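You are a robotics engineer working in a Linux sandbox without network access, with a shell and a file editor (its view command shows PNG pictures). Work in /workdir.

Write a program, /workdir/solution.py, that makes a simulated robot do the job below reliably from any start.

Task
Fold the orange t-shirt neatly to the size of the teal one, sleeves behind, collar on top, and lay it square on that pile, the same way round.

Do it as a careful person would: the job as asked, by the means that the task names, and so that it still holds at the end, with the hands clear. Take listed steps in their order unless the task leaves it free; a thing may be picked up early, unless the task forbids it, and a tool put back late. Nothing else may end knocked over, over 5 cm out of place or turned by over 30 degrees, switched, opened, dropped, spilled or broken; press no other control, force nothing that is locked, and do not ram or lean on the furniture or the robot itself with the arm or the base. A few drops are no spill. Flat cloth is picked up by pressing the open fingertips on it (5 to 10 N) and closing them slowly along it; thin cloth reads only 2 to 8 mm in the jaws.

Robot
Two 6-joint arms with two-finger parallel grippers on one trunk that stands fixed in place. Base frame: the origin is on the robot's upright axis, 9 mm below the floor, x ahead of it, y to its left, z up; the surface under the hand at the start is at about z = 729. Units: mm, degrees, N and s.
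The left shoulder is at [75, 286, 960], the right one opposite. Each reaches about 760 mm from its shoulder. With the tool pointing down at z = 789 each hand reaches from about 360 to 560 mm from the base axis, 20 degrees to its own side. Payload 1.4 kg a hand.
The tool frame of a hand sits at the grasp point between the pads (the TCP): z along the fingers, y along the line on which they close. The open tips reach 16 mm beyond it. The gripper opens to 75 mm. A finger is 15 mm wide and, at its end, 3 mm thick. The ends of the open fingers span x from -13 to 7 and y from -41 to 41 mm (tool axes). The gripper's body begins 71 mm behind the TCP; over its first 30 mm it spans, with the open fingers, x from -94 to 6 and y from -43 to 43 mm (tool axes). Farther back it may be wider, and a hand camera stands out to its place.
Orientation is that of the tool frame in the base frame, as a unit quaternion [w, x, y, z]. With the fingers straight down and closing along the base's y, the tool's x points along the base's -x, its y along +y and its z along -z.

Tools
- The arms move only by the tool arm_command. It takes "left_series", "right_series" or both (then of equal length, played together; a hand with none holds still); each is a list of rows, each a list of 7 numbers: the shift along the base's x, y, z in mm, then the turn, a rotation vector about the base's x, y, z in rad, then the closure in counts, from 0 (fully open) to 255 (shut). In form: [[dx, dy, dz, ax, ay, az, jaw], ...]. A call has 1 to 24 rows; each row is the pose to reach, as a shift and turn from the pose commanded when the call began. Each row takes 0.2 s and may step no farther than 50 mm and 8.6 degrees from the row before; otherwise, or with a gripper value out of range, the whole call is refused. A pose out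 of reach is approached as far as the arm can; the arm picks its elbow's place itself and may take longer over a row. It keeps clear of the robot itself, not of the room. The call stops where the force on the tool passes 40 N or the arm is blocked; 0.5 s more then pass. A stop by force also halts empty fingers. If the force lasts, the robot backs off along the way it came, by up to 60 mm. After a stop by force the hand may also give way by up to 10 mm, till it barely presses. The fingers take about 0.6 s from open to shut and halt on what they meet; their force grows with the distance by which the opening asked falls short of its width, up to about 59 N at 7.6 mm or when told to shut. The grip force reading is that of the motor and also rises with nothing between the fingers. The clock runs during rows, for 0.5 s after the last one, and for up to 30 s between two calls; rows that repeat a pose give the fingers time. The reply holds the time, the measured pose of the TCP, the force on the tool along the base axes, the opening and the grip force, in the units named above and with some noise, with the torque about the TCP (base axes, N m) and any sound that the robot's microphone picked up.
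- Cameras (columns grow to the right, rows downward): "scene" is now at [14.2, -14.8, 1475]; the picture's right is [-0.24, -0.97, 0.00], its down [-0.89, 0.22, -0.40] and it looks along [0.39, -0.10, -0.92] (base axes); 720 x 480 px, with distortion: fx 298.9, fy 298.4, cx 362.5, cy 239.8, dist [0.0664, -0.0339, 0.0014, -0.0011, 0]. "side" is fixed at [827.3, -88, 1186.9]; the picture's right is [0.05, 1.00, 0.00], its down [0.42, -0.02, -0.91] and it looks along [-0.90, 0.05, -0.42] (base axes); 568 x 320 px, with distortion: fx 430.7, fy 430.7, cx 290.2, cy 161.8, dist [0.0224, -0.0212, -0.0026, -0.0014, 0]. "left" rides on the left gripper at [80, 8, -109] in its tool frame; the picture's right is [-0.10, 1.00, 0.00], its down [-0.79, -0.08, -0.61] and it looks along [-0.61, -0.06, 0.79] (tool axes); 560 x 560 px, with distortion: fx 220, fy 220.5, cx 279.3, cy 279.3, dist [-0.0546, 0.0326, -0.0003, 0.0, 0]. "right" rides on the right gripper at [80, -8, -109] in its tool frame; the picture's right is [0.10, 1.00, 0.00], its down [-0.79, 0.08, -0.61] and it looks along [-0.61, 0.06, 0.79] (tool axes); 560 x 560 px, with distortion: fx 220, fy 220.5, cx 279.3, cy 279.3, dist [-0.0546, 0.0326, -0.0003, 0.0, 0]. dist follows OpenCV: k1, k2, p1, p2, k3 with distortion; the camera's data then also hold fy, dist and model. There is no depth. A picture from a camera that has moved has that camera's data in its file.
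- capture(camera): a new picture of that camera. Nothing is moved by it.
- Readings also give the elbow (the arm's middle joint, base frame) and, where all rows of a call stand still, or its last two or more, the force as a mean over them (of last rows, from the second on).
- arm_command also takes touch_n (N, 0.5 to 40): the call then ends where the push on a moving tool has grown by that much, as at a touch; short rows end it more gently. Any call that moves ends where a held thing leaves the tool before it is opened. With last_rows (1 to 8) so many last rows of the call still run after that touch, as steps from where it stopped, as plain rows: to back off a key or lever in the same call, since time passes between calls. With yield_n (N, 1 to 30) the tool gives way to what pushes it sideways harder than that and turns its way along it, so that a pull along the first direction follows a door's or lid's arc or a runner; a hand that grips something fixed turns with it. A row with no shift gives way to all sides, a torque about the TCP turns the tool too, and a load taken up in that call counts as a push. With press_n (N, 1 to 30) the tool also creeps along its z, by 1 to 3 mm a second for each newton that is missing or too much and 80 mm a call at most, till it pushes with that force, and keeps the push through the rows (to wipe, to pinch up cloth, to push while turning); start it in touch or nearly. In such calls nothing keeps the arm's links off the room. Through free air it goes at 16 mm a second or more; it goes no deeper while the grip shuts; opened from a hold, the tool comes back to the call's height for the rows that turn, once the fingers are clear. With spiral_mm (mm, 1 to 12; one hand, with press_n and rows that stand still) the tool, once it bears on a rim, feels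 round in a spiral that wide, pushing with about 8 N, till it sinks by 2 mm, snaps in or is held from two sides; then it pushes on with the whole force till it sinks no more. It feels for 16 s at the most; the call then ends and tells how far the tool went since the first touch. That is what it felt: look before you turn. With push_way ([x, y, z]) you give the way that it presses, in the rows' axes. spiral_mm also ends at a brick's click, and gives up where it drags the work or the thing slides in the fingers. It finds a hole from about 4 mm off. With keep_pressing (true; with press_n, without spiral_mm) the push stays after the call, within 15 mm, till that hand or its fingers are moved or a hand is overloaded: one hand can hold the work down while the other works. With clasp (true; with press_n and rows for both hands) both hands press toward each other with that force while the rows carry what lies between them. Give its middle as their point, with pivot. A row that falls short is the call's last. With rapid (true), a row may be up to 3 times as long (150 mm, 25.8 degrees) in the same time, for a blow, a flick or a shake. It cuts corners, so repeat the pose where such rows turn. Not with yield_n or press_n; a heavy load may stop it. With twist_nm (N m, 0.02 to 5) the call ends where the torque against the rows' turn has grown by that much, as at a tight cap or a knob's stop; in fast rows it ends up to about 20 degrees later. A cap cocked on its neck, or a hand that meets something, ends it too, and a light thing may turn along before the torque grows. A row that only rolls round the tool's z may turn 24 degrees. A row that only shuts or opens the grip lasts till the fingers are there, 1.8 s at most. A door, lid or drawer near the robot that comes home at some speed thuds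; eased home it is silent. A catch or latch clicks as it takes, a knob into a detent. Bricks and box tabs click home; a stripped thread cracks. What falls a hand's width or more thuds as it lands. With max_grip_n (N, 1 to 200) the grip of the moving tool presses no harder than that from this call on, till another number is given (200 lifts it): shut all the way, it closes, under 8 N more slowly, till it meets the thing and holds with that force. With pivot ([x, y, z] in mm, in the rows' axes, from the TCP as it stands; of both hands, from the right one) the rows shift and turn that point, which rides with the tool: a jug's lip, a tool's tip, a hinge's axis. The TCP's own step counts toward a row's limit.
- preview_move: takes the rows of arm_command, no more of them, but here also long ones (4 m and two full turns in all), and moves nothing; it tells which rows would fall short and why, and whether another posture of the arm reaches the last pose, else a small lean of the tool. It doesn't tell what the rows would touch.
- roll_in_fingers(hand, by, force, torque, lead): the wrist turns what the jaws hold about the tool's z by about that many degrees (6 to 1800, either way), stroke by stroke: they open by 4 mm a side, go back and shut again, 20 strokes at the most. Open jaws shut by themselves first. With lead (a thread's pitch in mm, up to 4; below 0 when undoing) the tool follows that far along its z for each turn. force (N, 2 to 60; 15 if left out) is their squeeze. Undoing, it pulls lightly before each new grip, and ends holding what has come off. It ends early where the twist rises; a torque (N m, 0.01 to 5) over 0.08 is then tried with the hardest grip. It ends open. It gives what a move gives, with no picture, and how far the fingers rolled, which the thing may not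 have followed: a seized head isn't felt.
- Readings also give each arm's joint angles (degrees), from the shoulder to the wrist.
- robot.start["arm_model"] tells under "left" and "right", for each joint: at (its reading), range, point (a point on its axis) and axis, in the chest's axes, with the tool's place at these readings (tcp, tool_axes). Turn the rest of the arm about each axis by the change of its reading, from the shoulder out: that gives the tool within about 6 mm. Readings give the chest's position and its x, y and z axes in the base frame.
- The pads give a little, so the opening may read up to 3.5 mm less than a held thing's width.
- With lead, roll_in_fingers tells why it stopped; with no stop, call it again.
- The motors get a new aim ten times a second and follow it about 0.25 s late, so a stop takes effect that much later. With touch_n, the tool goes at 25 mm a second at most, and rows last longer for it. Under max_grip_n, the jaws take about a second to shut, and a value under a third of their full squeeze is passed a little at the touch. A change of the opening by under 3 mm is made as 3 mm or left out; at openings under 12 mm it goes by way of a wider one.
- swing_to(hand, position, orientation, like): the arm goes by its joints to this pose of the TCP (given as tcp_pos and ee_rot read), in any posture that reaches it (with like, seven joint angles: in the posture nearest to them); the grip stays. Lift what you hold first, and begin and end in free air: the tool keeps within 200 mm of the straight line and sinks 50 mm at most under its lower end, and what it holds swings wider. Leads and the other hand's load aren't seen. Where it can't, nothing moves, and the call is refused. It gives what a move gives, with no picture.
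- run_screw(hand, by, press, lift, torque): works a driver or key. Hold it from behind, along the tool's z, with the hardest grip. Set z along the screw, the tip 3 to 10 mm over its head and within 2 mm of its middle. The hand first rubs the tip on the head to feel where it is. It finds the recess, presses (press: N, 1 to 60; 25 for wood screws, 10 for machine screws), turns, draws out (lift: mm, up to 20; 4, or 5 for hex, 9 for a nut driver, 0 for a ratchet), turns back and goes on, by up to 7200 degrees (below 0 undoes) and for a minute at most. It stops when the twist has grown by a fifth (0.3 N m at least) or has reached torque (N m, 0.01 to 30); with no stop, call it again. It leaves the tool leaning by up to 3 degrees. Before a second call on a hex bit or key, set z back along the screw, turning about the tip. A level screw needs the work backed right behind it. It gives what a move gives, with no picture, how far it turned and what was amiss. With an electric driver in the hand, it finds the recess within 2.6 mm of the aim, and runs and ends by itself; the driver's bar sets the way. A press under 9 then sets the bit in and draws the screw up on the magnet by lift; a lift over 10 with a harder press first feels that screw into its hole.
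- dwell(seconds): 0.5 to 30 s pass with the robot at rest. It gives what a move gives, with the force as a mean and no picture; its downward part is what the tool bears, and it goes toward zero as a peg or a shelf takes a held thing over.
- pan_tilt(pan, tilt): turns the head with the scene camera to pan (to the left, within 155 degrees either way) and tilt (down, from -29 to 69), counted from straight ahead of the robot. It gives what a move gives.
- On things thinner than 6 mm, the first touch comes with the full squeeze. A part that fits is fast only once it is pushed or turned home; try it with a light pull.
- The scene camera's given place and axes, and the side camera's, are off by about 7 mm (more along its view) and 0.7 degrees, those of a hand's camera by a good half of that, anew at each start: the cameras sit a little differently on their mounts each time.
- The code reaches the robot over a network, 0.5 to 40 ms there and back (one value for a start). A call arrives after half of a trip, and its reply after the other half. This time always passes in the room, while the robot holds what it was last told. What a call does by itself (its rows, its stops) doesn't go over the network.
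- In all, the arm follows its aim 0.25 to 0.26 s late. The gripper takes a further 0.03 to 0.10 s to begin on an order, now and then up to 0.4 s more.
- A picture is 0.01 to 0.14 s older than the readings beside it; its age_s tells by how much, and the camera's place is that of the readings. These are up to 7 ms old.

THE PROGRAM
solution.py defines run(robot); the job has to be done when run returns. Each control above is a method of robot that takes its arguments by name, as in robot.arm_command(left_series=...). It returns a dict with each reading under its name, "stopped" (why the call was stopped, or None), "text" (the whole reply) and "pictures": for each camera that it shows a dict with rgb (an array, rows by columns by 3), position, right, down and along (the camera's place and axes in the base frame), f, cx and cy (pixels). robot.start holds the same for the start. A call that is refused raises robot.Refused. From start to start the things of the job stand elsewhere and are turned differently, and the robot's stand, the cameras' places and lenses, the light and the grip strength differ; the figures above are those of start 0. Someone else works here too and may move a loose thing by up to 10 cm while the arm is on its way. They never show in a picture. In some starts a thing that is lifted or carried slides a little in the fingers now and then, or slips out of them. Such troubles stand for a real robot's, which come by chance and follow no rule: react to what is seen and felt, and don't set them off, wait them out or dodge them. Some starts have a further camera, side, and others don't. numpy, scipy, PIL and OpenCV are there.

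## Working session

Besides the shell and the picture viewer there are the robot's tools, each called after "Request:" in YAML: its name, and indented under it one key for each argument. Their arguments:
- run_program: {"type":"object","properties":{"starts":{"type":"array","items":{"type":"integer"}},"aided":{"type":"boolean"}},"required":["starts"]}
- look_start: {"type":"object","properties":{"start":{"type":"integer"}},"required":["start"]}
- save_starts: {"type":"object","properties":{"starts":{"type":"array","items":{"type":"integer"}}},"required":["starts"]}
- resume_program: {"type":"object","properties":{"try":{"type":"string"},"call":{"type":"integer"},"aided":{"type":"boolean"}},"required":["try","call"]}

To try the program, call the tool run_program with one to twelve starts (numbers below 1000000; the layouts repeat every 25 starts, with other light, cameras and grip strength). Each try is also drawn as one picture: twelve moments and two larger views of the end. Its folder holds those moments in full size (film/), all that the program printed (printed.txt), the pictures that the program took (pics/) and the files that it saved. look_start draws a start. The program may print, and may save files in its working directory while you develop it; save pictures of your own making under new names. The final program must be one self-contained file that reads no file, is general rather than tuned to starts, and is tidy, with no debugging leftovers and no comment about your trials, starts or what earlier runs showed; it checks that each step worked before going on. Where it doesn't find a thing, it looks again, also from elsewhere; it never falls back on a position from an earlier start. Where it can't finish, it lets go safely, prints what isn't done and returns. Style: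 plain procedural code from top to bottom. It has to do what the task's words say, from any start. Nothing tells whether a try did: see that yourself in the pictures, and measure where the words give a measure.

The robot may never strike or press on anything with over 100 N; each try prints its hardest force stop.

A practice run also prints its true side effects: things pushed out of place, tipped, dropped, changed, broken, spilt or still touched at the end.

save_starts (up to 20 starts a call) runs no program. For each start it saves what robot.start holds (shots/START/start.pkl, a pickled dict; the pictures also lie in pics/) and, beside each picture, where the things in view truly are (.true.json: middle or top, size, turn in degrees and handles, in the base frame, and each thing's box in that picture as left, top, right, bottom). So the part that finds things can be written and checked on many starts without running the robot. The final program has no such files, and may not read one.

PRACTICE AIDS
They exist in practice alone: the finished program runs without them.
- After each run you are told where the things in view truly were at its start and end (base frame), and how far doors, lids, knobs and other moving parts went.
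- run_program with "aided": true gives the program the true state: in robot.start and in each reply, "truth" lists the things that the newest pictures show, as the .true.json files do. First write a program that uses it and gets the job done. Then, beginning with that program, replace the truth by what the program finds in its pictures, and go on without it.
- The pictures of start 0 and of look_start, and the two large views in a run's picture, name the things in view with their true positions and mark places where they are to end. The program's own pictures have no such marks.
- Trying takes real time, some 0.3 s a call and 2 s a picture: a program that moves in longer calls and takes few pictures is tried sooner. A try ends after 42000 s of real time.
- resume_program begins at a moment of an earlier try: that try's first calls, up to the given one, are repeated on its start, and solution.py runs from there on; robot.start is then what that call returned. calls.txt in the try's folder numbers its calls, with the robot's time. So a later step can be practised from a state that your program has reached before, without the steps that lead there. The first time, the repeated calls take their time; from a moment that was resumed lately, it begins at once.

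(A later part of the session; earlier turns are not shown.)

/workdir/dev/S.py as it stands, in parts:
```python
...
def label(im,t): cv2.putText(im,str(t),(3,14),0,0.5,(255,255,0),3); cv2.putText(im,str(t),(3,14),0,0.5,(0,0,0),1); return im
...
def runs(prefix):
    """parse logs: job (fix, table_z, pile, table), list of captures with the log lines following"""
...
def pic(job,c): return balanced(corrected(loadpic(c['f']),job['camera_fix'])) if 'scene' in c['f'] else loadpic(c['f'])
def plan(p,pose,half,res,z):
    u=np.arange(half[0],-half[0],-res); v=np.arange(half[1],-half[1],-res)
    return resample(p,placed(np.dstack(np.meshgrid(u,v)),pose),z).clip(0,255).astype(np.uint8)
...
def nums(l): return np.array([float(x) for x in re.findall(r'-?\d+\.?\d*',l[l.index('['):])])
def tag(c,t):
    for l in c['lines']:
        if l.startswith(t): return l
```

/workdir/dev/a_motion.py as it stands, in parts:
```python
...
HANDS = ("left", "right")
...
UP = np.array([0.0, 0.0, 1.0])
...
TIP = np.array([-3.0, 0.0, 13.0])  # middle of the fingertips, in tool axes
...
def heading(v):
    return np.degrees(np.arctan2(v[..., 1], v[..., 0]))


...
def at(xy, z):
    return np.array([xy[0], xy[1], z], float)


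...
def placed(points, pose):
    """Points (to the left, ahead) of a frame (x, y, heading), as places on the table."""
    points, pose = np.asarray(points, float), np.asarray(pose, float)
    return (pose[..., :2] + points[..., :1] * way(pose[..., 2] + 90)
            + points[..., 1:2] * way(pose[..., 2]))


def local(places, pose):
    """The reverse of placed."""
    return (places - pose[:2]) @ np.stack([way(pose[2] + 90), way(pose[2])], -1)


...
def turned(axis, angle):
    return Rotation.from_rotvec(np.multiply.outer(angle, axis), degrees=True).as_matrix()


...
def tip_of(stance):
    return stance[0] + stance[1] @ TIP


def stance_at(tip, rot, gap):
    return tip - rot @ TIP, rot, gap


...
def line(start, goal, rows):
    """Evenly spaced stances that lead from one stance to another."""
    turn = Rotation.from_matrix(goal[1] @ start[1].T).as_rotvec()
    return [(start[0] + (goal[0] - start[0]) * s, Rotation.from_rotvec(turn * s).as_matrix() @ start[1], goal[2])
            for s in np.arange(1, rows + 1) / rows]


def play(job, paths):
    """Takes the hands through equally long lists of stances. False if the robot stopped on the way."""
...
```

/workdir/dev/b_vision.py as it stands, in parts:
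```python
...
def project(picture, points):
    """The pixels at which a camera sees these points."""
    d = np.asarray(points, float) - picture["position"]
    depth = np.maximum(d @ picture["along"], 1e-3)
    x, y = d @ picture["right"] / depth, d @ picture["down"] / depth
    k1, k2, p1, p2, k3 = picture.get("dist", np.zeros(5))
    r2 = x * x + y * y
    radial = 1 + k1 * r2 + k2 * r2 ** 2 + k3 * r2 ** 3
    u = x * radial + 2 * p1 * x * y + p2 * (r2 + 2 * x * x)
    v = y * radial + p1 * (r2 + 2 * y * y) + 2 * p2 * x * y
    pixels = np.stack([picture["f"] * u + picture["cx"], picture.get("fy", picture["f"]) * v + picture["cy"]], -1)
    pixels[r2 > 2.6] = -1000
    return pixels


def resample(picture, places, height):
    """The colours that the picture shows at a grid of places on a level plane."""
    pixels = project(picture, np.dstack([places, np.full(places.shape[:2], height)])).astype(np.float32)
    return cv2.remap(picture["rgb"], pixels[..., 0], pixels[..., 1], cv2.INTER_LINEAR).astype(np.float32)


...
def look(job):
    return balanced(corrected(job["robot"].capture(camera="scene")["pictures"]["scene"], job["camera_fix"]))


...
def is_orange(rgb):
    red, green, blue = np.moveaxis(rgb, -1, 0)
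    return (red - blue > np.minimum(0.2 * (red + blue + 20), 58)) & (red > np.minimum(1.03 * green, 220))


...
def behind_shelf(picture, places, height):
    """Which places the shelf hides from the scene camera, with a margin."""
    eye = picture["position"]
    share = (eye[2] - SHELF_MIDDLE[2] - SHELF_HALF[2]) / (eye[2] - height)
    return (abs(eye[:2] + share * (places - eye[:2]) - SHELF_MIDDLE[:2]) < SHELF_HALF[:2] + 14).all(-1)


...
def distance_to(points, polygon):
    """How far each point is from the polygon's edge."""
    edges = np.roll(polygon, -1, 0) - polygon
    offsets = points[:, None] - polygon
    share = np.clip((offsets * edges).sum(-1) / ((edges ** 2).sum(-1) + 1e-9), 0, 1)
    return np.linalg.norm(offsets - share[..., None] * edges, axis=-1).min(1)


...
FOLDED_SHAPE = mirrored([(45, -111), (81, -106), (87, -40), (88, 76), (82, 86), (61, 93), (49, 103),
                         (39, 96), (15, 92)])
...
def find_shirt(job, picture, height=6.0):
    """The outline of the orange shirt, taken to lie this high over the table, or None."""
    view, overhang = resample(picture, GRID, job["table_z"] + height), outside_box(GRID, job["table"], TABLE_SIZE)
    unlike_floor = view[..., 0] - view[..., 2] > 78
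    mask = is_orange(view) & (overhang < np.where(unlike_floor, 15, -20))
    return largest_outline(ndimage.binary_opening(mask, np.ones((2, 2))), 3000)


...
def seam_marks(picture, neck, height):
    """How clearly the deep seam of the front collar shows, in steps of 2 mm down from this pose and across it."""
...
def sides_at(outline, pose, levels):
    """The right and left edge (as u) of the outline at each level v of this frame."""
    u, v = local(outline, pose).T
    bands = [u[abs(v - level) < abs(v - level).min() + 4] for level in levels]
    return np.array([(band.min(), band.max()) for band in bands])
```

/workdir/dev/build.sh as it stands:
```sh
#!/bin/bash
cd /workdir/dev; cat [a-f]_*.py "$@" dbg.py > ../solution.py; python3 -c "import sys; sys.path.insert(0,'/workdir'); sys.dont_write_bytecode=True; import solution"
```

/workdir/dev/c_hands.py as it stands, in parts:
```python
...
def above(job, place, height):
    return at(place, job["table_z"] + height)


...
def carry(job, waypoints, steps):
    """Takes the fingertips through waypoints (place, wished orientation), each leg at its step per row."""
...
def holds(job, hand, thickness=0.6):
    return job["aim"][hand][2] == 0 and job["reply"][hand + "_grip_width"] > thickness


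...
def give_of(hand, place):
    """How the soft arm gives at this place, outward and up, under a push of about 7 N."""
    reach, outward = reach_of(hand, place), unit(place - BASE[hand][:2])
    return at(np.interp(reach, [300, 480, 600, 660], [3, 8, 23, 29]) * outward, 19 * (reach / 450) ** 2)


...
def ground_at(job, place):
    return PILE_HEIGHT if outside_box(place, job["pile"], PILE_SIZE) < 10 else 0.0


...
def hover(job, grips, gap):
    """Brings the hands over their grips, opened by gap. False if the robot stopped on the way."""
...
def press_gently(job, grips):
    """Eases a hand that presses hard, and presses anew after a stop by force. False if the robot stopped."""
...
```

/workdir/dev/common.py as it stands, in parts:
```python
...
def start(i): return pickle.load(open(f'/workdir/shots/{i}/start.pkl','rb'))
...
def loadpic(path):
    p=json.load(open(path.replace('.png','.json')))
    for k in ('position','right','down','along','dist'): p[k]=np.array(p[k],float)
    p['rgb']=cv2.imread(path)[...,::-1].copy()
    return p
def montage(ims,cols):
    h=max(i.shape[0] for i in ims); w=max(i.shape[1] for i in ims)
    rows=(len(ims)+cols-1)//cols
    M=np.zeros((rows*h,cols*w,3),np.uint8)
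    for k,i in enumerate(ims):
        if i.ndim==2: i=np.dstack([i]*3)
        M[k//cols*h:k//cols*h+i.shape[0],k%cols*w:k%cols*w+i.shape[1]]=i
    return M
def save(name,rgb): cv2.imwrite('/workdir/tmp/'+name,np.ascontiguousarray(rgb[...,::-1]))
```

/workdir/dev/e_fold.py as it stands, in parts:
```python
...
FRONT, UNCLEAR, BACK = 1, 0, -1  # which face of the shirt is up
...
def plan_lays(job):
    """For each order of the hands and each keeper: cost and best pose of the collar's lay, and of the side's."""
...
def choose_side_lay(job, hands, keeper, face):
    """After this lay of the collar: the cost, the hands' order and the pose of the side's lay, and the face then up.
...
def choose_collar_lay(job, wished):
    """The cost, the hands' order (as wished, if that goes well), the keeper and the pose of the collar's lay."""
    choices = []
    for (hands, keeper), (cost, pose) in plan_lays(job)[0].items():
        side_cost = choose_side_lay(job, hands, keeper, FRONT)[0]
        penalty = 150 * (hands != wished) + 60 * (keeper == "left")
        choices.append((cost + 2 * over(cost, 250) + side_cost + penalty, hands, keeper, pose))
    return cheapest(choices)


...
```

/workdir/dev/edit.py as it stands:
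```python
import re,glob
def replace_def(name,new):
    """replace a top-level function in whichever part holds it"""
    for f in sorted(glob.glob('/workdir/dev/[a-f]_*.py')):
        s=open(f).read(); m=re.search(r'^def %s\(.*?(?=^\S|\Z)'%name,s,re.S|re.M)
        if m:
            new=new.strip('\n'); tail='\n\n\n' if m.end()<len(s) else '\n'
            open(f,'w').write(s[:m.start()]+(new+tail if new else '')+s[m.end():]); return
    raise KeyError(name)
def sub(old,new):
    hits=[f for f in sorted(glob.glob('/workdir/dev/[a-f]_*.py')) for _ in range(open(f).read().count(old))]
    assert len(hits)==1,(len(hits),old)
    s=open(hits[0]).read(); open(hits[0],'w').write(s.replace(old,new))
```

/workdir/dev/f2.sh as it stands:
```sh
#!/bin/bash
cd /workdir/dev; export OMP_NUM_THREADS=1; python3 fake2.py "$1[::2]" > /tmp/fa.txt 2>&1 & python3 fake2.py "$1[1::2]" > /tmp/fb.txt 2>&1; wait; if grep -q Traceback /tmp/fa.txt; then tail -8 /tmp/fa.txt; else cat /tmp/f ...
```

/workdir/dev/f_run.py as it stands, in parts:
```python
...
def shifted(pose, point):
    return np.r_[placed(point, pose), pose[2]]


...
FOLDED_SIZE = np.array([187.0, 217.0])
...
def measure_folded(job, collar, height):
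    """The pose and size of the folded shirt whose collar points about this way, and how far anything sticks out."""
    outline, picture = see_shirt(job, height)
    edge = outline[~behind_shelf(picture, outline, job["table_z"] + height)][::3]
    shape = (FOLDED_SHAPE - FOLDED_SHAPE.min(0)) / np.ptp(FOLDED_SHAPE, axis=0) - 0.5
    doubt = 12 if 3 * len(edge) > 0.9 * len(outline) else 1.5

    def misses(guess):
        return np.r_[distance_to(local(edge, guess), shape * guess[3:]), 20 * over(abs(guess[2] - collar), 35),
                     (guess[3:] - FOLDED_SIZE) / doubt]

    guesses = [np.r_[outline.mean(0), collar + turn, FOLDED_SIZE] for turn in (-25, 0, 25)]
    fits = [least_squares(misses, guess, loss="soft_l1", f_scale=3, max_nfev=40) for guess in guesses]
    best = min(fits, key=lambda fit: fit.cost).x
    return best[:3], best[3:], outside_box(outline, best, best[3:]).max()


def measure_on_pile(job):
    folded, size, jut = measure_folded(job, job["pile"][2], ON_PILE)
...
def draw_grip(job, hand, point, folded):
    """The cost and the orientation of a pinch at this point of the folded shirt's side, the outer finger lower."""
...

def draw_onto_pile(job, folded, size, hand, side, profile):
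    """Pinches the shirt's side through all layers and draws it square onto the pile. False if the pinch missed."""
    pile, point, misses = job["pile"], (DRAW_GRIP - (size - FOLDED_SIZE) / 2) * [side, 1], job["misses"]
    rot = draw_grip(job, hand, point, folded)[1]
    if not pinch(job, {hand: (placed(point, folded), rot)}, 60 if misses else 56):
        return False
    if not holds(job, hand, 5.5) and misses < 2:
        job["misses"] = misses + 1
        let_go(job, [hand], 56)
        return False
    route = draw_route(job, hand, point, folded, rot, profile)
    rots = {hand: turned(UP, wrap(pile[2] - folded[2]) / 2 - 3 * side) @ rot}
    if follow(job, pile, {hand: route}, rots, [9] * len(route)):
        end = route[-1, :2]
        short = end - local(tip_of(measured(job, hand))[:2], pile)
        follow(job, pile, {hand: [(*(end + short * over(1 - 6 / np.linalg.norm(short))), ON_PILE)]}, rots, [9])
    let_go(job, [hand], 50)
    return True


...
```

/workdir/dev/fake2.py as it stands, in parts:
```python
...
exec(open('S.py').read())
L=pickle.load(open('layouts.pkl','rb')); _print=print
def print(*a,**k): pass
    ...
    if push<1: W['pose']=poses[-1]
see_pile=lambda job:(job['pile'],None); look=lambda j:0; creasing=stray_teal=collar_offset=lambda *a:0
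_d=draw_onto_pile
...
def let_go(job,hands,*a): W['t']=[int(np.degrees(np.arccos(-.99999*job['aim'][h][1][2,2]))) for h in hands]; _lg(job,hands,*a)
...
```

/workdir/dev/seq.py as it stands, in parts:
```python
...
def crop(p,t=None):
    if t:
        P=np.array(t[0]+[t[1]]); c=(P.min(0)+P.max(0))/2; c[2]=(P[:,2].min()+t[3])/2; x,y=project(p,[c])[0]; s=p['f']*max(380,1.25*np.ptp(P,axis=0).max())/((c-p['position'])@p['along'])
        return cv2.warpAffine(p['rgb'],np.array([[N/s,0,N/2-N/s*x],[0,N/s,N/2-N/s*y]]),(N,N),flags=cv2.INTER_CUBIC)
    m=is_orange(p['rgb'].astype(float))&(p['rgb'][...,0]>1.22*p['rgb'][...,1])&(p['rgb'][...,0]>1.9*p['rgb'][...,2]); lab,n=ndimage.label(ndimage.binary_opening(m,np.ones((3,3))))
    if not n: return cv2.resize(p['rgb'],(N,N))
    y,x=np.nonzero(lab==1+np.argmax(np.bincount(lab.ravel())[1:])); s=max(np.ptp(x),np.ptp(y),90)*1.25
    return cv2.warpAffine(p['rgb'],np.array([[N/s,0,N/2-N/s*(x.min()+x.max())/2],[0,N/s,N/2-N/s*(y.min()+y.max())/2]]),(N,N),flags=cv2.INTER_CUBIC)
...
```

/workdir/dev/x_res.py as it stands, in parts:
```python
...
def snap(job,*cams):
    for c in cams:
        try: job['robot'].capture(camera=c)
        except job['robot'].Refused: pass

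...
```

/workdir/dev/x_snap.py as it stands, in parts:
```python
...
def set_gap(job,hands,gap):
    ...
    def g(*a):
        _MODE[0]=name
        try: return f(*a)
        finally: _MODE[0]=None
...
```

View /workdir/tmp/m.png

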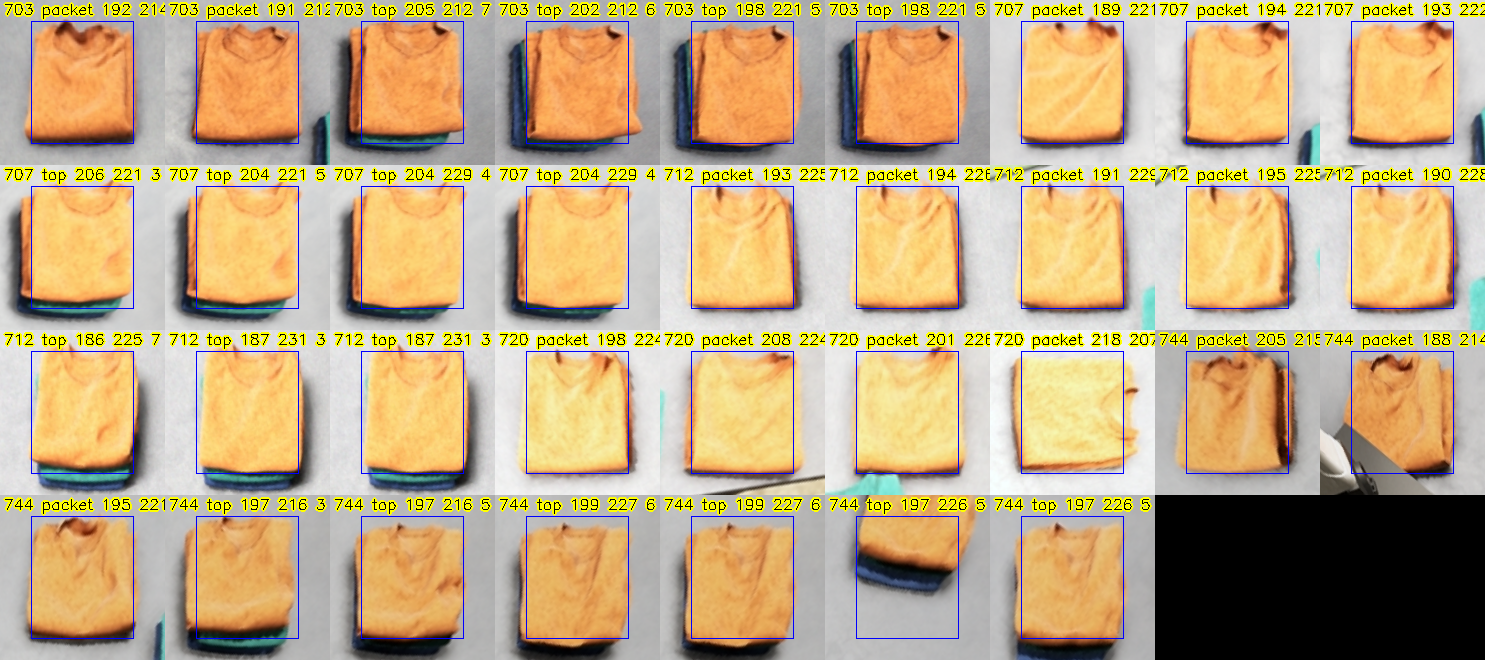

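```bash
cd /workdir/dev; cat > t54.py <<'EOF'
exec(open('S.py').read())
import builtins
from multiprocessing import Pool
def one(a):
    global see_shirt
    j,c,l=a; P=pic(j,c); see_shirt=lambda job,h:(find_shirt(job,P,h),P); col=nums(l)[2]; h=12
    outline=find_shirt(j,P,h); edge = outline[~behind_shelf(P, outline, j["table_z"] + h)][::3]
    shape = (FOLDED_SHAPE - FOLDED_SHAPE.min(0)) / np.ptp(FOLDED_SHAPE, axis=0) - 0.5
    doubt = 12 if 3 * len(edge) > 0.9 * len(outline) else 1.5
    def misses(g): return np.r_[distance_to(local(edge, g), shape * g[3:]), (g[3:] - FOLDED_SIZE) / doubt]
    r=[]
    for t in (0,90,-90):
        f=least_squares(misses,np.r_[outline.mean(0),col+t,FOLDED_SIZE],loss="soft_l1", f_scale=3, max_nfev=40); x=f.x
        r.append((f.cost,seam_marks(P,shifted(x[:3],(0,x[4]/2)),j['table_z']+h+4)[4:22,10:41].max(),x[4]-x[3]))
    return j['n'],c['call'],np.array(r)
A=[({k:v for k,v in j.items() if k not in('caps','steps')},c,tag(c,'PLAN packet')) for pre in ('077','078','081') for j in runs(pre) for c in j['caps'] if tag(c,'PLAN packet')]
R=Pool(2).map(one,A); pickle.dump(R,open('/tmp/q.pkl','wb'))
R.sort(key=lambda r:r[2][0,1]-r[2][1:,1].max()); np.set_printoptions(precision=2); print(len(R))
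for n,c,r in R[:14]+R[60:63]: print(n,c,r[:,0].round(),r[:,1],r[:,2].round())
EOF
OMP_NUM_THREADS=1 python3 t54.py; cat > t55.py <<'EOF'
exec(open('S.py').read())
E=[]
for pre in ('075','076','077','078','081'):
  for j in runs(pre):
    t=next(c['truth'] for c in j['caps'] if c['truth']); E.append((round(j['table_z']-min(p[2] for p in t[0]),1),j['n']))
print(sorted(E))
EOF
python3 t55.py; grep -A12 ">> draw_onto_pile" ../runs/081_start707/log.txt | head -24 | cut -c1-140
```

```text
86
720 170 [486. 441. 484.] [0.27 0.26 0.52] [-11.  26.  24.]
488 155 [455. 569. 499.] [0.36 0.45 0.28] [ 56. -46. -46.]
718 133 [717. 761. 772.] [0.27 0.31 0.36] [ 30. -21. -19.]
707 143 [267. 421. 447.] [0.5  0.27 0.5 ] [ 29. -16. -18.]
483 129 [1017. 1049.  860.] [0.43 0.19 0.42] [ 54. -39. -39.]
711 132 [634. 442. 694.] [0.36 0.35 0.15] [ 35. -22. -22.]
619 136 [ 916. 1107. 1038.] [0.38 0.2  0.37] [ 42. -30. -31.]
511 128 [687. 825. 652.] [0.32 0.27 0.3 ] [ 42. -32. -31.]
484 132 [687. 540. 683.] [0.37 0.21 0.33] [ 29. -17. -19.]
513 191 [420. 550. 472.] [0.38 0.24 0.34] [ 48. -37. -38.]
483 134 [703. 802. 620.] [0.45 0.37 0.4 ] [ 56. -44. -44.]
707 138 [262. 364. 405.] [0.52 0.21 0.47] [ 27. -15. -16.]
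744 243 [687. 553. 549.] [0.38 0.28 0.33] [ 25. -13. -13.]
488 160 [401. 557. 429.] [0.43 0.37 0.34] [ 54. -42. -43.]
492 145 [560. 669. 773.] [0.58 0.33 0.23] [ 27. -14. -17.]
569 221 [427. 664. 614.] [0.61 0.35 0.21] [ 40. -26. -26.]
744 211 [1222.  962. 1058.] [0.47 0.21 0.11] [11.  2.  0.]
[(-4.8, 513), (-4.7, 707), (-4.6, 438), (-4.5, 457), (-4.4, 713), (-4.2, 488), (-3.7, 464), (-3.3, 735), (-2.7, 511), (-2.3, 435), (-2.3, 503), (-2.2, 455), (-2.2, 719), (-2.1, 594), (-2.0, 499), (-2.0, 500), (-1.9, 445), (-1.9, 524), (-1.9, 712), (-1.8, 487), (-1.7, 510), (-1.6, 469), (-1.6, 491), (-1.6, 494), (-1.6, 619), (-1.6, 708), (-1.6, 720), (-1.5, 449), (-1.5, 465), (-1.5, 744), (-1.4, 437), (-1.4, 444), (-1.4, 495), (-1.4, 569), (-1.3, 521), (-1.2, 466), (-1.2, 471), (-1.2, 472), (-1.1, 703), (-1.0, 468), (-1.0, 470), (-1.0, 481), (-1.0, 544), (-1.0, 711), (-1.0, 718), (-0.8, 705), (-0.7, 519), (-0.6, 427), (-0.6, 441), (-0.6, 477), (-0.5, 484), (-0.4, 429), (-0.4, 454), (-0.4, 476), (-0.3, 492), (-0.2, 483), (0.2, 434), (0.2, 459), (0.7, 442), (4.6, 446)]
>> draw_onto_pile
#144 t263.9 arm_c n8 | r [ 447 -165  864] F[-8 -2 -1] w55.8
#145 t265.0 arm_c n3 | r [ 450 -163  758] F[ 1 -1  2] w55.8
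#146 t266.5 arm_c n5 | r [ 449 -164  738] F[ 3  1 11] w55.6
#147 capture right ([[528.0, -15.0, 725.0], [545.0, -54.0, 736.0], [447.0, -33.0, 727.0], [481.0, -102.0, 732.0]], [569.0, -51.0, 726.0], 0.
SNAP draw_onto_pile pressed right [   8.8     3.59   22.97  452.26 -160.9   725.25]
#148 capture side ([[528.0, -15.0, 725.0], [545.0, -54.0, 736.0], [447.0, -33.0, 727.0], [481.0, -102.0, 732.0]], [569.0, -51.0, 726.0], 0.2
SNAP draw_onto_pile pressed side
#149 t272.1 arm_c n1 | r [ 450 -155  739] F[3 1 9] w7.4
#150 capture right ([[527.0, -24.0, 725.0], [545.0, -63.0, 736.0], [446.0, -44.0, 727.0], [482.0, -113.0, 732.0]], [569.0, -60.0, 725.0], 0.
SNAP draw_onto_pile shut right [   9.13   12.27   24.21  452.59 -152.22  726.49]
#151 capture side ([[527.0, -24.0, 725.0], [545.0, -63.0, 736.0], [446.0, -44.0, 727.0], [482.0, -113.0, 732.0]], [569.0, -60.0, 725.0], 0.2
SNAP draw_onto_pile shut side
--
>> draw_onto_pile
#161 t290.1 arm_c n6 | r [ 414 -421  866] F[-3  1  1] w56.4
#162 t291.1 arm_c n2 | r [ 417 -423  799] F[-1  0  1] w56.4
#163 t292.6 arm_c n5 | r [ 417 -422  774] F[ 6 -3  8] w56.4
#164 capture right ([[486.0, -259.0, 767.0], [502.0, -300.0, 777.0], [406.0, -281.0, 769.0], [442.0, -353.0, 773.0]], [523.0, -295.0, 761.0]
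SNAP draw_onto_pile pressed right [   8.01   -2.8    14.61  419.74 -419.43  761.64]
#165 capture side ([[486.0, -259.0, 767.0], [502.0, -300.0, 777.0], [406.0, -281.0, 769.0], [442.0, -353.0, 773.0]], [523.0, -295.0, 761.0],
SNAP draw_onto_pile pressed side
#166 t293.8 arm_c n1 | r [ 412 -411  778] F[4 0 8] w4.5
#167 capture right ([[487.0, -264.0, 767.0], [504.0, -306.0, 777.0], [406.0, -283.0, 768.0], [442.0, -357.0, 773.0]], [525.0, -302.0, 761.0]
```

```bash
cd /workdir/dev; cat > /tmp/e3.py <<'EOF'
import sys; sys.path.insert(0,'/workdir/dev')
from edit import *
sub('''    best = min(fits, key=lambda fit: fit.cost).x
''','''    best = min(fits, key=lambda fit: fit.cost).x
    if best[3] > best[4] and abs(best[2] - collar) > 22:  # it has turned the other way, and this is a quarter turn off
        collar = best[2] - 90 * np.sign(best[2] - collar)
        best = least_squares(misses, np.r_[best[:2], collar, FOLDED_SIZE], loss="soft_l1", f_scale=3, max_nfev=40).x
''')
EOF
python3 /tmp/e3.py; cat > t56.py <<'EOF'
"""t56.py RUN mode moments cams size cols [starts] [crop]"""
exec(open('S.py').read())
ims=[]; N=int(sys.argv[5]); crop=eval(sys.argv[8]) if len(sys.argv)>8 else (130,430,170,470)
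for j in runs(sys.argv[1]):
    if len(sys.argv)>7 and sys.argv[7] and j['n'] not in eval(sys.argv[7]): continue
    seen=set()
    for i,c in enumerate(j['caps']):
        l=tag(c,'SNAP '+sys.argv[2])
        if l and l.split()[2] in sys.argv[3] and l.split()[3] in sys.argv[4] and tuple(l.split()[2:4]) not in seen:
            seen.add(tuple(l.split()[2:4])); im=loadpic(c['f'])['rgb']
            if 'side' not in l: im=im[crop[2]:crop[3],crop[0]:crop[1]]
            w=next((x.split(' w')[-1] for cc in j['caps'][i:] for x in cc['lines'] if ' arm_c' in x),'')
            ims.append(label(cv2.resize(im,(N,N*im.shape[0]//im.shape[1]),interpolation=cv2.INTER_AREA),'%d %s %s w%s'%(j['n'],*l.split()[2:4],w[:4])))
save('m.png',montage(ims,int(sys.argv[6])))
EOF
python3 t56.py 081 draw pressed,shut left,right 240 6
```

```text
(no output)
```

View /workdir/tmp/m.png

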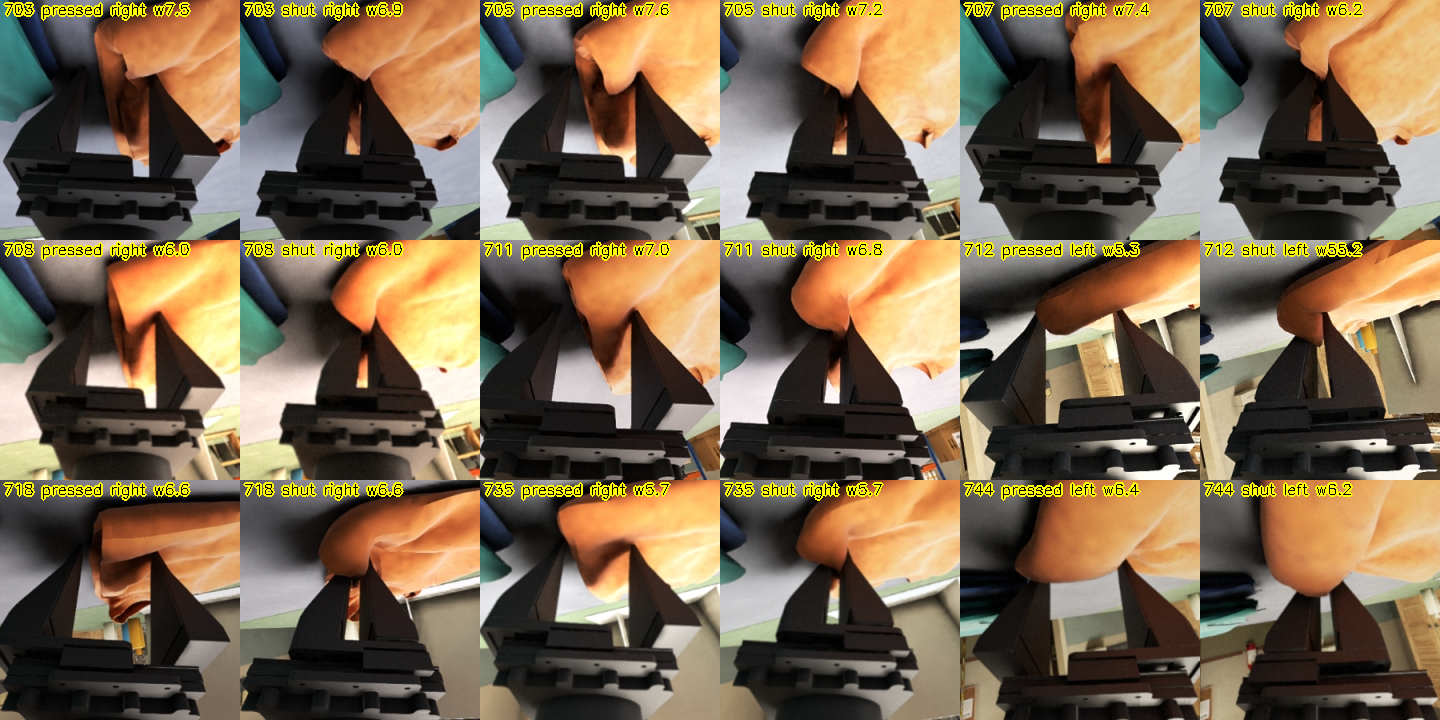

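```bash
cd /workdir/dev; cat > t57.py <<'EOF'
exec(open('S.py').read())
ims=[]
for j in runs('081'):
    for i,c in enumerate(j['caps']):
        l=tag(c,'SNAP draw_onto_pile pressed')
        if l and 'side' not in l:
            P=loadpic(c['f']); tip=nums(l)[3:]; pk=next(x for cc in j['caps'][:i][::-1] for x in cc['lines'] if x.startswith(('PLAN packet','PLAN top')))
            if 'top' in pk: continue
            f=nums(pk)[:3]; size=np.array(pk.split()[2:4],float); fr=np.r_[tip[:2],f[2]]
            im=plan(P,fr,(70,60),.7,tip[2]+4).copy(); m=is_orange(im.astype(np.float32)); cs=cv2.findContours(m.astype(np.uint8),cv2.RETR_LIST,cv2.CHAIN_APPROX_NONE)[0]; cv2.drawContours(im,cs,-1,(0,255,0))
            e=-size[0]/2-local(tip[:2],f)[0]; x=int((70-e)/.7); cv2.line(im,(x,0),(x,170),(0,0,255)); cv2.circle(im,(100,86),2,(255,0,0))
            ims.append(label(im,'%d %d'%(j['n'],e)))
a=montage(ims,5); save('m.png',a)
EOF
python3 t57.py; cp ../tmp/m.png ../tmp/m1.png; python3 t56.py 081 fold_in_half end left,right 240 6 "" "(60,500,60,500)"
```

```text
(no output)
```

View /workdir/tmp/m1.png

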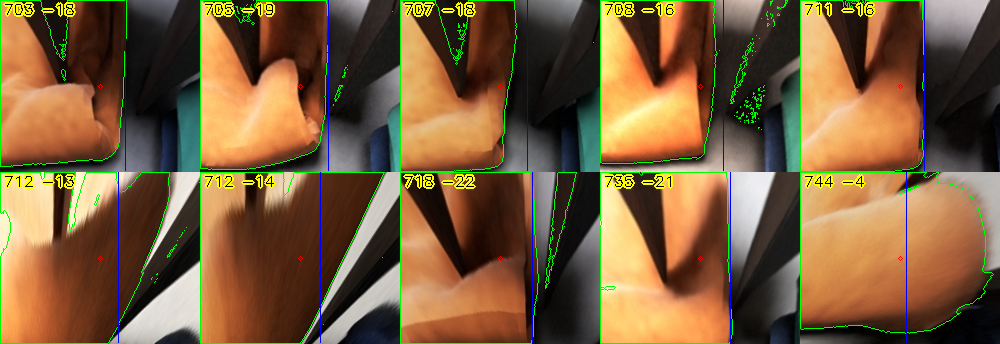

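View /workdir/tmp/m.png

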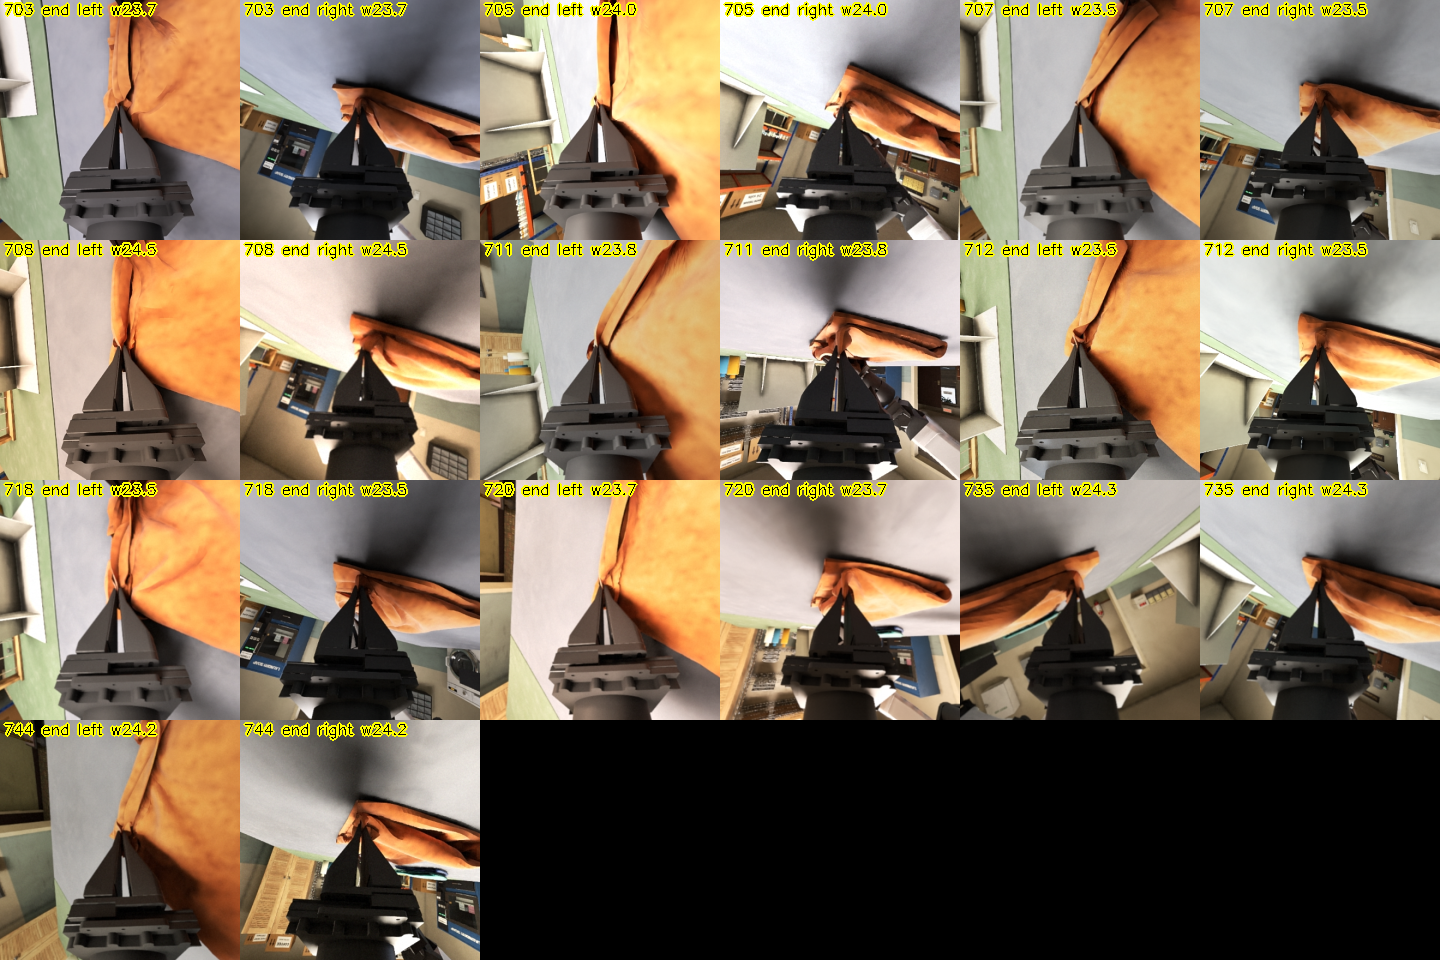

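```bash
cd /workdir/dev; cat > t58.py <<'EOF'
exec(open('S.py').read())
R=[]
for pre in ('075','076','077','078','081'):
 for j in runs(pre):
    for i,c in enumerate(j['caps']):
        pk=tag(c,'PLAN packet')
        if pk and tag(c,'>> draw_onto_pile'):
            L=[x for cc in j['caps'][i:i+6] for x in cc['lines']]; k=next(k for k,x in enumerate(L) if x.startswith('<< pinch')); w=[float(x.split(' w')[-1].split()[0]) for x in L[:k] if ' arm_c' in x]
            f=nums(pk)[:3]; size=np.array(pk.split()[2:4],float); side=int(pk.split()[-1]); o=find_shirt(j,pic(j,c),12)
            e=-(side*sides_at(o,f,[-62,-50,-38])).min(1).mean()
            R.append((e-size[0]/2,j['n'],side,min(w),L[k][9:]))
for r in sorted(R): print('%.0f %d %d w%.1f %s'%r)
EOF
python3 t58.py
```

```text
-3 492 1 w8.2 r [ 538. -355.] yaw-85 lean-0 True
-3 569 1 w7.0 l [562. 248.] yaw-0 lean26 True
-3 435 1 w6.0 r [ 522. -447.] yaw-65 lean0 True
-2 464 1 w6.3 r [ 469. -407.] yaw5 lean14 True
-2 495 1 w7.0 r [508. 148.] yaw30 lean35 True
-2 491 1 w8.4 r [577. 101.] yaw25 lean42 True
-2 487 1 w5.8 l [642.  13.] yaw-30 lean39 True
-2 446 1 w6.3 r [567. -29.] yaw-15 lean25 True
-2 513 1 w6.8 r [ 432. -222.] yaw-30 lean-10 True
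-2 500 1 w5.8 r [ 485. -315.] yaw-15 lean0 True
-2 442 1 w7.2 r [ 517. -322.] yaw-90 lean0 True
-2 477 1 w6.5 r [ 541. -158.] yaw-55 lean0 True
-1 441 1 w6.2 r [562. 103.] yaw15 lean39 True
-1 445 1 w5.6 r [490. 142.] yaw40 lean32 True
-1 468 1 w5.5 r [ 623. -204.] yaw-35 lean26 True
-1 735 1 w5.7 r [ 614. -175.] yaw-15 lean21 True
-1 466 1 w6.1 r [580. 101.] yaw25 lean42 True
-1 457 1 w6.1 r [ 461. -162.] yaw10 lean-0 True
-1 594 1 w5.6 l [578. 260.] yaw-10 lean29 True
-1 707 1 w7.4 r [ 449. -162.] yaw5 lean-0 True
-1 429 1 w8.3 r [ 638. -404.] yaw-25 lean25 True
-1 427 1 w8.2 r [ 533. -153.] yaw-55 lean0 True
-1 510 1 w7.6 r [ 527. -452.] yaw-70 lean0 True
-1 488 1 w8.4 r [ 444. -209.] yaw-30 lean-5 True
-1 470 1 w6.7 r [505. 141.] yaw20 lean34 True
-1 437 1 w5.5 l [646.  27.] yaw-35 lean39 True
-1 449 1 w7.3 r [ 513. -332.] yaw-50 lean-0 True
-0 712 1 w6.2 l [636.  15.] yaw-35 lean40 True
-0 524 1 w6.7 r [ 511. -345.] yaw-45 lean0 True
-0 434 1 w8.4 r [ 505. -210.] yaw-65 lean-0 True
-0 464 1 w4.5 r [ 473. -415.] yaw5 lean14 True
0 511 1 w6.1 r [ 444. -202.] yaw-35 lean-1 True
0 521 1 w7.2 r [574. -33.] yaw-10 lean26 True
0 708 1 w6.0 r [ 555. -208.] yaw0 lean5 True
0 455 1 w6.8 r [ 515. -205.] yaw-0 lean-0 True
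0 445 1 w6.2 r [497. 140.] yaw15 lean35 True
0 483 1 w7.0 r [ 474. -383.] yaw-50 lean-5 True
0 619 1 w7.0 r [ 503. -378.] yaw-70 lean0 True
0 705 1 w7.6 r [ 521. -203.] yaw-5 lean0 True
0 429 1 w8.0 r [ 632. -397.] yaw-30 lean24 True
0 487 1 w4.9 l [619.  31.] yaw-35 lean35 True
0 703 1 w7.5 r [ 443. -215.] yaw15 lean0 True
1 503 1 w6.2 r [ 438. -211.] yaw10 lean0 True
1 438 1 w6.5 r [ 442. -219.] yaw-25 lean-10 True
1 711 1 w7.0 r [ 535. -175.] yaw10 lean5 True
1 499 1 w6.5 r [ 510. -348.] yaw-50 lean0 True
1 441 1 w6.7 r [586. 102.] yaw15 lean46 True
1 471 1 w6.5 r [566. -28.] yaw-15 lean25 True
1 434 1 w8.4 r [ 515. -208.] yaw-65 lean-0 True
2 454 1 w7.4 r [ 636. -418.] yaw-30 lean24 True
2 712 1 w5.3 l [648.  18.] yaw-35 lean39 True
2 472 1 w5.7 r [ 522. -229.] yaw20 lean0 True
2 744 1 w6.4 l [561. 264.] yaw-10 lean28 True
2 476 1 w8.7 r [ 514. -232.] yaw-50 lean-0 True
3 718 1 w6.6 r [ 633. -213.] yaw-30 lean28 True
3 481 1 w8.5 r [ 530. -177.] yaw-45 lean-0 True
3 484 1 w7.3 r [ 523. -214.] yaw-65 lean0 True
4 465 1 w6.6 r [ 517. -433.] yaw-5 lean26 True
```

```bash
cd /workdir/dev; cat > t59.py <<'EOF'
exec(open('S.py').read())
for j in runs('081'):
    E=[]
    for c in j['caps']:
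        l=tag(c,'PLAN S1')
        if l and c['truth'] and tag(c,'PLAN face'):
            v=nums(l); side=int(np.sign(v[-2])); neck=np.r_[placed([-side*60,210],v[:3]),v[2]]; corner=placed(v[-2:],neck)
            T=np.array(c['truth'][0])[:2,:2]; E.append(np.r_[corner-T[np.linalg.norm(T-corner,axis=1).argmin()],placed([0,-12],neck)-c['truth'][1][:2]])
    print(j['n'],j['camera_fix'],'pile',j['pile'],'corner/neck err',np.mean(E[:2],0))
EOF
python3 t59.py; grep -B3 -A3 "SNAP draw_onto_pile pressed right" ../runs/081_start707/log.txt | head -3 | cut -c1-200; cat ../runs/081_start707/pics/*right.json | head -50 | tr -d ' \n' | cut -c1-900
```

```text
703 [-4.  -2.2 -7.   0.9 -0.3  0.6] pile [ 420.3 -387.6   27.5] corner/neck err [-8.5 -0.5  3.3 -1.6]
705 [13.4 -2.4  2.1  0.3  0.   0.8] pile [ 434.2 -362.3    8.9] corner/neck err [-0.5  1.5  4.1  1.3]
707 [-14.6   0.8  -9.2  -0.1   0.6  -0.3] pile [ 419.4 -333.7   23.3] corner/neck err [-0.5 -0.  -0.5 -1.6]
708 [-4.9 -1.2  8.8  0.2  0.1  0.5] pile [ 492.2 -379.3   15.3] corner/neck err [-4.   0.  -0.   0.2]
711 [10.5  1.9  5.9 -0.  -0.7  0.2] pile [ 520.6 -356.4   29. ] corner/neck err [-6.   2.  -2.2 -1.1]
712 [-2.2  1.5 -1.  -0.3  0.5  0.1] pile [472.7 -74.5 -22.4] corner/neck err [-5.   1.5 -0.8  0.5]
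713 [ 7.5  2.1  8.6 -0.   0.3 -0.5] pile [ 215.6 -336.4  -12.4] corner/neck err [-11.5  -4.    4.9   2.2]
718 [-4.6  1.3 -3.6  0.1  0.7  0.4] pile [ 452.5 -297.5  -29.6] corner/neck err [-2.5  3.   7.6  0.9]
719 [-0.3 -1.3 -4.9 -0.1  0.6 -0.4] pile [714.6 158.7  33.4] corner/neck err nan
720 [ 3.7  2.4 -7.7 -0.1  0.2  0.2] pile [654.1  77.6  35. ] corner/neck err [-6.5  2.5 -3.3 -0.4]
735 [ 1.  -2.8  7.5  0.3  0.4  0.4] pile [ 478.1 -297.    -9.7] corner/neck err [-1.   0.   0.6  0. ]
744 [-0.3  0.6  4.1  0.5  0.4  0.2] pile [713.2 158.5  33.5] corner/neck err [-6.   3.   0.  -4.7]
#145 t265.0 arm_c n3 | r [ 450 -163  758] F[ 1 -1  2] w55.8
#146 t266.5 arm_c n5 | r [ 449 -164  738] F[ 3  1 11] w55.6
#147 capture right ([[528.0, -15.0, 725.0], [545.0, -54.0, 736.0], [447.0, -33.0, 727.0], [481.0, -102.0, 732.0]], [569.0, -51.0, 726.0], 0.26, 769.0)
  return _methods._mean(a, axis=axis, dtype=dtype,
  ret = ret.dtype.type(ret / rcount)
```

```bash
cd /workdir/dev; cat > /tmp/e4.py <<'EOF'
import sys; sys.path.insert(0,'/workdir/dev')
from edit import *
replace_def('pinch','''
def press_on(job, grips, gap):
    """Presses the open fingertips on the cloth. False if the robot stopped.

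    After a miss the fingers open wider, press harder and rock to one side or the other.
    """
    gap, force = gap + 4 * min(job["misses"], 3), 1 + 0.15 * min(job["misses"], 3)
    rock = turned([1, 0, 0], (0, 6, -6)[job["misses"] % 3])
    waypoints, pressed = {}, {}
    for hand, (place, rot) in grips.items():
        ground = above(job, place, ground_at(job, place))
        waypoints[hand] = [(ground + height * UP, rot) for height in (50, 24)]
        pressed[hand] = [stance_at(ground + height * UP - push * force * give_of(hand, place), rot @ rock, gap)
                         for height, push in ((16, 0), (9, 0), (3, 0), (3, 0.5), (3, 1))]
    if not (hover(job, grips, gap) and carry(job, waypoints, [45, 26])):
        return False
    play(job, pressed)
    return press_gently(job, grips)


def take_hold(job, hands, pressed):
    """Shuts the fingers if they are pressed on the cloth. True if every hand then holds it; else they let go."""
    if pressed and set_gap(job, hands, 0) and all(holds(job, hand, 1.2) for hand in hands):
        job["misses"] = 0
        return True
    job["misses"] += 1
    let_go(job, hands)
    return False


def pinch(job, grips, gap=46):
    return take_hold(job, grips, press_on(job, grips, gap))
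''')
sub('''def draw_onto_pile(job, folded, size, hand, side, profile):''','''def edge_beside(job, hand, outward):
    """How far outward from between the fingertips the hand's camera sees the shirt's edge; None if it sits too low."""
    picture, tip = job["robot"].capture(camera=hand)["pictures"][hand], tip_of(measured(job, hand))
    eye, frame, offsets = picture["position"], at(tip, outward), np.arange(-20.0, 41)
    if eye[2] < tip[2] + 77:
        return None
    strip = np.dstack(np.meshgrid(np.sign(local(eye[:2], frame)[0]) * np.arange(6, 19, 3), offsets))
    red, _, blue = resample(picture, placed(strip, frame), tip[2] + 4).T
    redness = np.median((red - blue) / (red + blue + 20), 0)
    return offsets[np.argmax(np.cumsum(redness - (redness[:15].mean() + redness.min()) / 2))]


def draw_onto_pile(job, folded, size, hand, side, profile):''')
sub('''    rot = draw_grip(job, hand, point, folded)[1]
    if not pinch(job, {hand: (placed(point, folded), rot)}, 60 if misses else 56):
        return False
''','''    rot, gap = draw_grip(job, hand, point, folded)[1], 60 if misses else 56
    pressed = press_on(job, {hand: (placed(point, folded), rot)}, gap)
    edge = edge_beside(job, hand, folded[2] - side * 90) if pressed else None
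    print("PLAN edge", edge)
    if edge is not None and not 8 < edge < 26:
        shift = np.array([side * np.clip(16 - edge, -14, 18), 0])
        pressed = press_on(job, {hand: (placed(point + shift, folded), rot)}, gap)
        point = point + shift / 2
    if not take_hold(job, [hand], pressed):
        return False
''')
EOF
python3 /tmp/e4.py; cat > t60.py <<'EOF'
exec(open('S.py').read())
class Rb:
    def capture(s,camera): return {'pictures':{camera:P}}
for j in runs('081'):
    for i,c in enumerate(j['caps']):
        l=tag(c,'SNAP draw_onto_pile pressed')
        if l and 'side' not in l:
            P=loadpic(c['f']); tip=nums(l)[3:]; pk=next(x for cc in j['caps'][:i][::-1] for x in cc['lines'] if x.startswith(('PLAN packet','PLAN top')))
            measured=lambda *a:(tip-TIP,np.eye(3)); print(j['n'],pk.split()[1],round(P['position'][2]-tip[2]),edge_beside(dict(robot=Rb()),'h',nums(pk)[2]-90))
L=pickle.load(open('layouts.pkl','rb'))
for n in (10,11,17,315,360,361,6,9):
    job=dict(L[n],plans=None); print(n,[(k,int(c),int(choose_side_lay(job,h,k,FRONT)[0]),p) for (h,k),(c,p) in plan_lays(job)[0].items() if h==HANDS])
print(type(pickle.load(open(glob.glob('/workdir/shots/*/start.pkl')[0],'rb'))['pictures']['right']['position']))
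EOF
python3 t60.py; grep -H "PLAN top" ../runs/081_*/log.txt | sed 's/.*start//; s/.log.txt:PLAN top//' | awk '!s[$1]++'
```

```text
703 packet 117 15.0
703 top 117 6.0
705 packet 115 17.0
707 packet 117 4.0
707 top 117 -1.0
708 packet 105 8.0
711 packet 107 16.0
712 packet 28 None
712 packet 24 None
718 packet 57 None
735 packet 72 None
744 packet 59 None
744 top 37 None
10 [('left', 88, 45, array([580., -80.,  -5.])), ('right', 324, 24, array([580., -20.,  -5.]))]
11 [('left', 50, 105, array([580., -40.,   0.])), ('right', 165, 71, array([580.,  40.,   0.]))]
17 [('left', 278, 213, array([580., -40.,   0.])), ('right', 134, 70, array([580.,  60.,   5.]))]
315 [('left', 48, 21, array([560., -40.,   0.])), ('right', 134, 15, array([560.,  20.,   0.]))]
360 [('left', 88, 45, array([580., -80.,  -5.])), ('right', 325, 24, array([580., -20.,  -5.]))]
361 [('left', 55, 143, array([580., -60.,  -5.])), ('right', 223, 70, array([580.,   0.,  -5.]))]
6 [('left', 205, 79, array([580.,  20.,   5.])), ('right', 49, 129, array([580.,  40.,   0.]))]
9 [('left', 160, 52, array([580.,   0.,   5.])), ('right', 49, 18, array([580.,  40.,   0.]))]
<class 'numpy.ndarray'>
703 205 212 7 [ 420.22 -387.69   27.45] [11.54 11.29  0.79]
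705 190 218 6 [ 434.11 -362.36    8.99] [1.08 4.85 4.43]
707 206 221 3 [ 419.41 -333.63   23.67] [ 8.95 13.92  0.96]
708 196 219 3 [ 492.48 -379.12   15.35] [-0.64 14.93 -2.06]
711 210 212 8 [ 520.73 -356.53   29.05] [-7.54  9.45 -4.97]
712 186 225 7 [479.51 -75.91 -21.58] [-7.27 14.2  -3.94]
718 177 220 13 [ 452.58 -297.45  -29.79] [-1.96 12.32 -6.02]
735 196 217 6 [ 478.06 -296.93   -9.62] [-2.68 16.12 -1.48]
744 197 216 3 [586.86  79.57  45.41] [15.2  10.92  0.87]
```

```bash
cd /workdir/dev; python3 - <<'EOF'
import sys; sys.path.insert(0,'/workdir/dev')
from edit import *
sub('not 8 < edge < 26','not 7 < edge < 26')
sub('60 * (keeper == "left")','100 * (keeper == "left")')
EOF
sed -i 's/creasing=stray_teal=collar_offset=/edge_beside=creasing=stray_teal=collar_offset=/' smoke.py fake2.py; cat > x_snap.py <<'EOF'

LAST_RETRY, PATIENCE = 100.0, 300.0
_th=take_hold
def take_hold(job,hands,pressed):
    if isinstance(hands,list):
        h=hands[0]; snap(job,h); p,R=measured(job,h); print('SNAP draw_onto_pile pressed',h,np.r_[tip_of((p,R))-tip_of(job['aim'][h]),tip_of((p,R))])
    r=_th(job,hands,pressed)
    if isinstance(hands,list): print('<< pinch %s %s yaw%.0f lean%.0f'%(h[0],p[:2].round(),heading(R[:,1])-90,np.degrees(np.arcsin(-R[2,0]))),r)
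    return r
EOF
python3 smoke.py && ./f2.sh "[19,11,13,20]" && ./build.sh x_res.py x_snap.py && echo built
```

```text
[] -10.0
[ 573.8 -359.3  130. ]
| trail c[12, 712] r59 j4 t[10, 10] | low c[9] r121 j4 t[12] ['left'] [None, 'left']
{'left': array([346.8, 136.2]), 'right': array([ 346.8, -136.2])}
(('left', 'right'), 'right', array([560.,  20.,   0.]), 1)
ok
11 t l | S1a c[17] r44 j4 | S1a c[11] r188 j4 | S2 c[8] r74 j4 | H c[138,116] r20 j5 [503 103 405]True 1| T c[] r313 j8 
13 t l | S1a c[17] r52 j4 | S1a c[12] r138 j5 | S2 c[8] r73 j7 | H c[192,45] r20 j6 [563 -29   5]True 2| T c[] r370 j10 
19 t r | S1a c[10] r53 j4 | S1a c[22] r32 j4 | S2 c[14] r82 j4 | H c[14867,116] r21 j4 [481  75 310]True 3| T c[] r256 j-18 
20 a r | S1t c[5] r30 j-29 | S1t c[10] r128 j4 | S1t c[10] r128 j4 | S2 c[13] r103 j4 | H c[7645,121] r18 j4 [457 -42 305]True 3| T c[] r281 j7 
built
```

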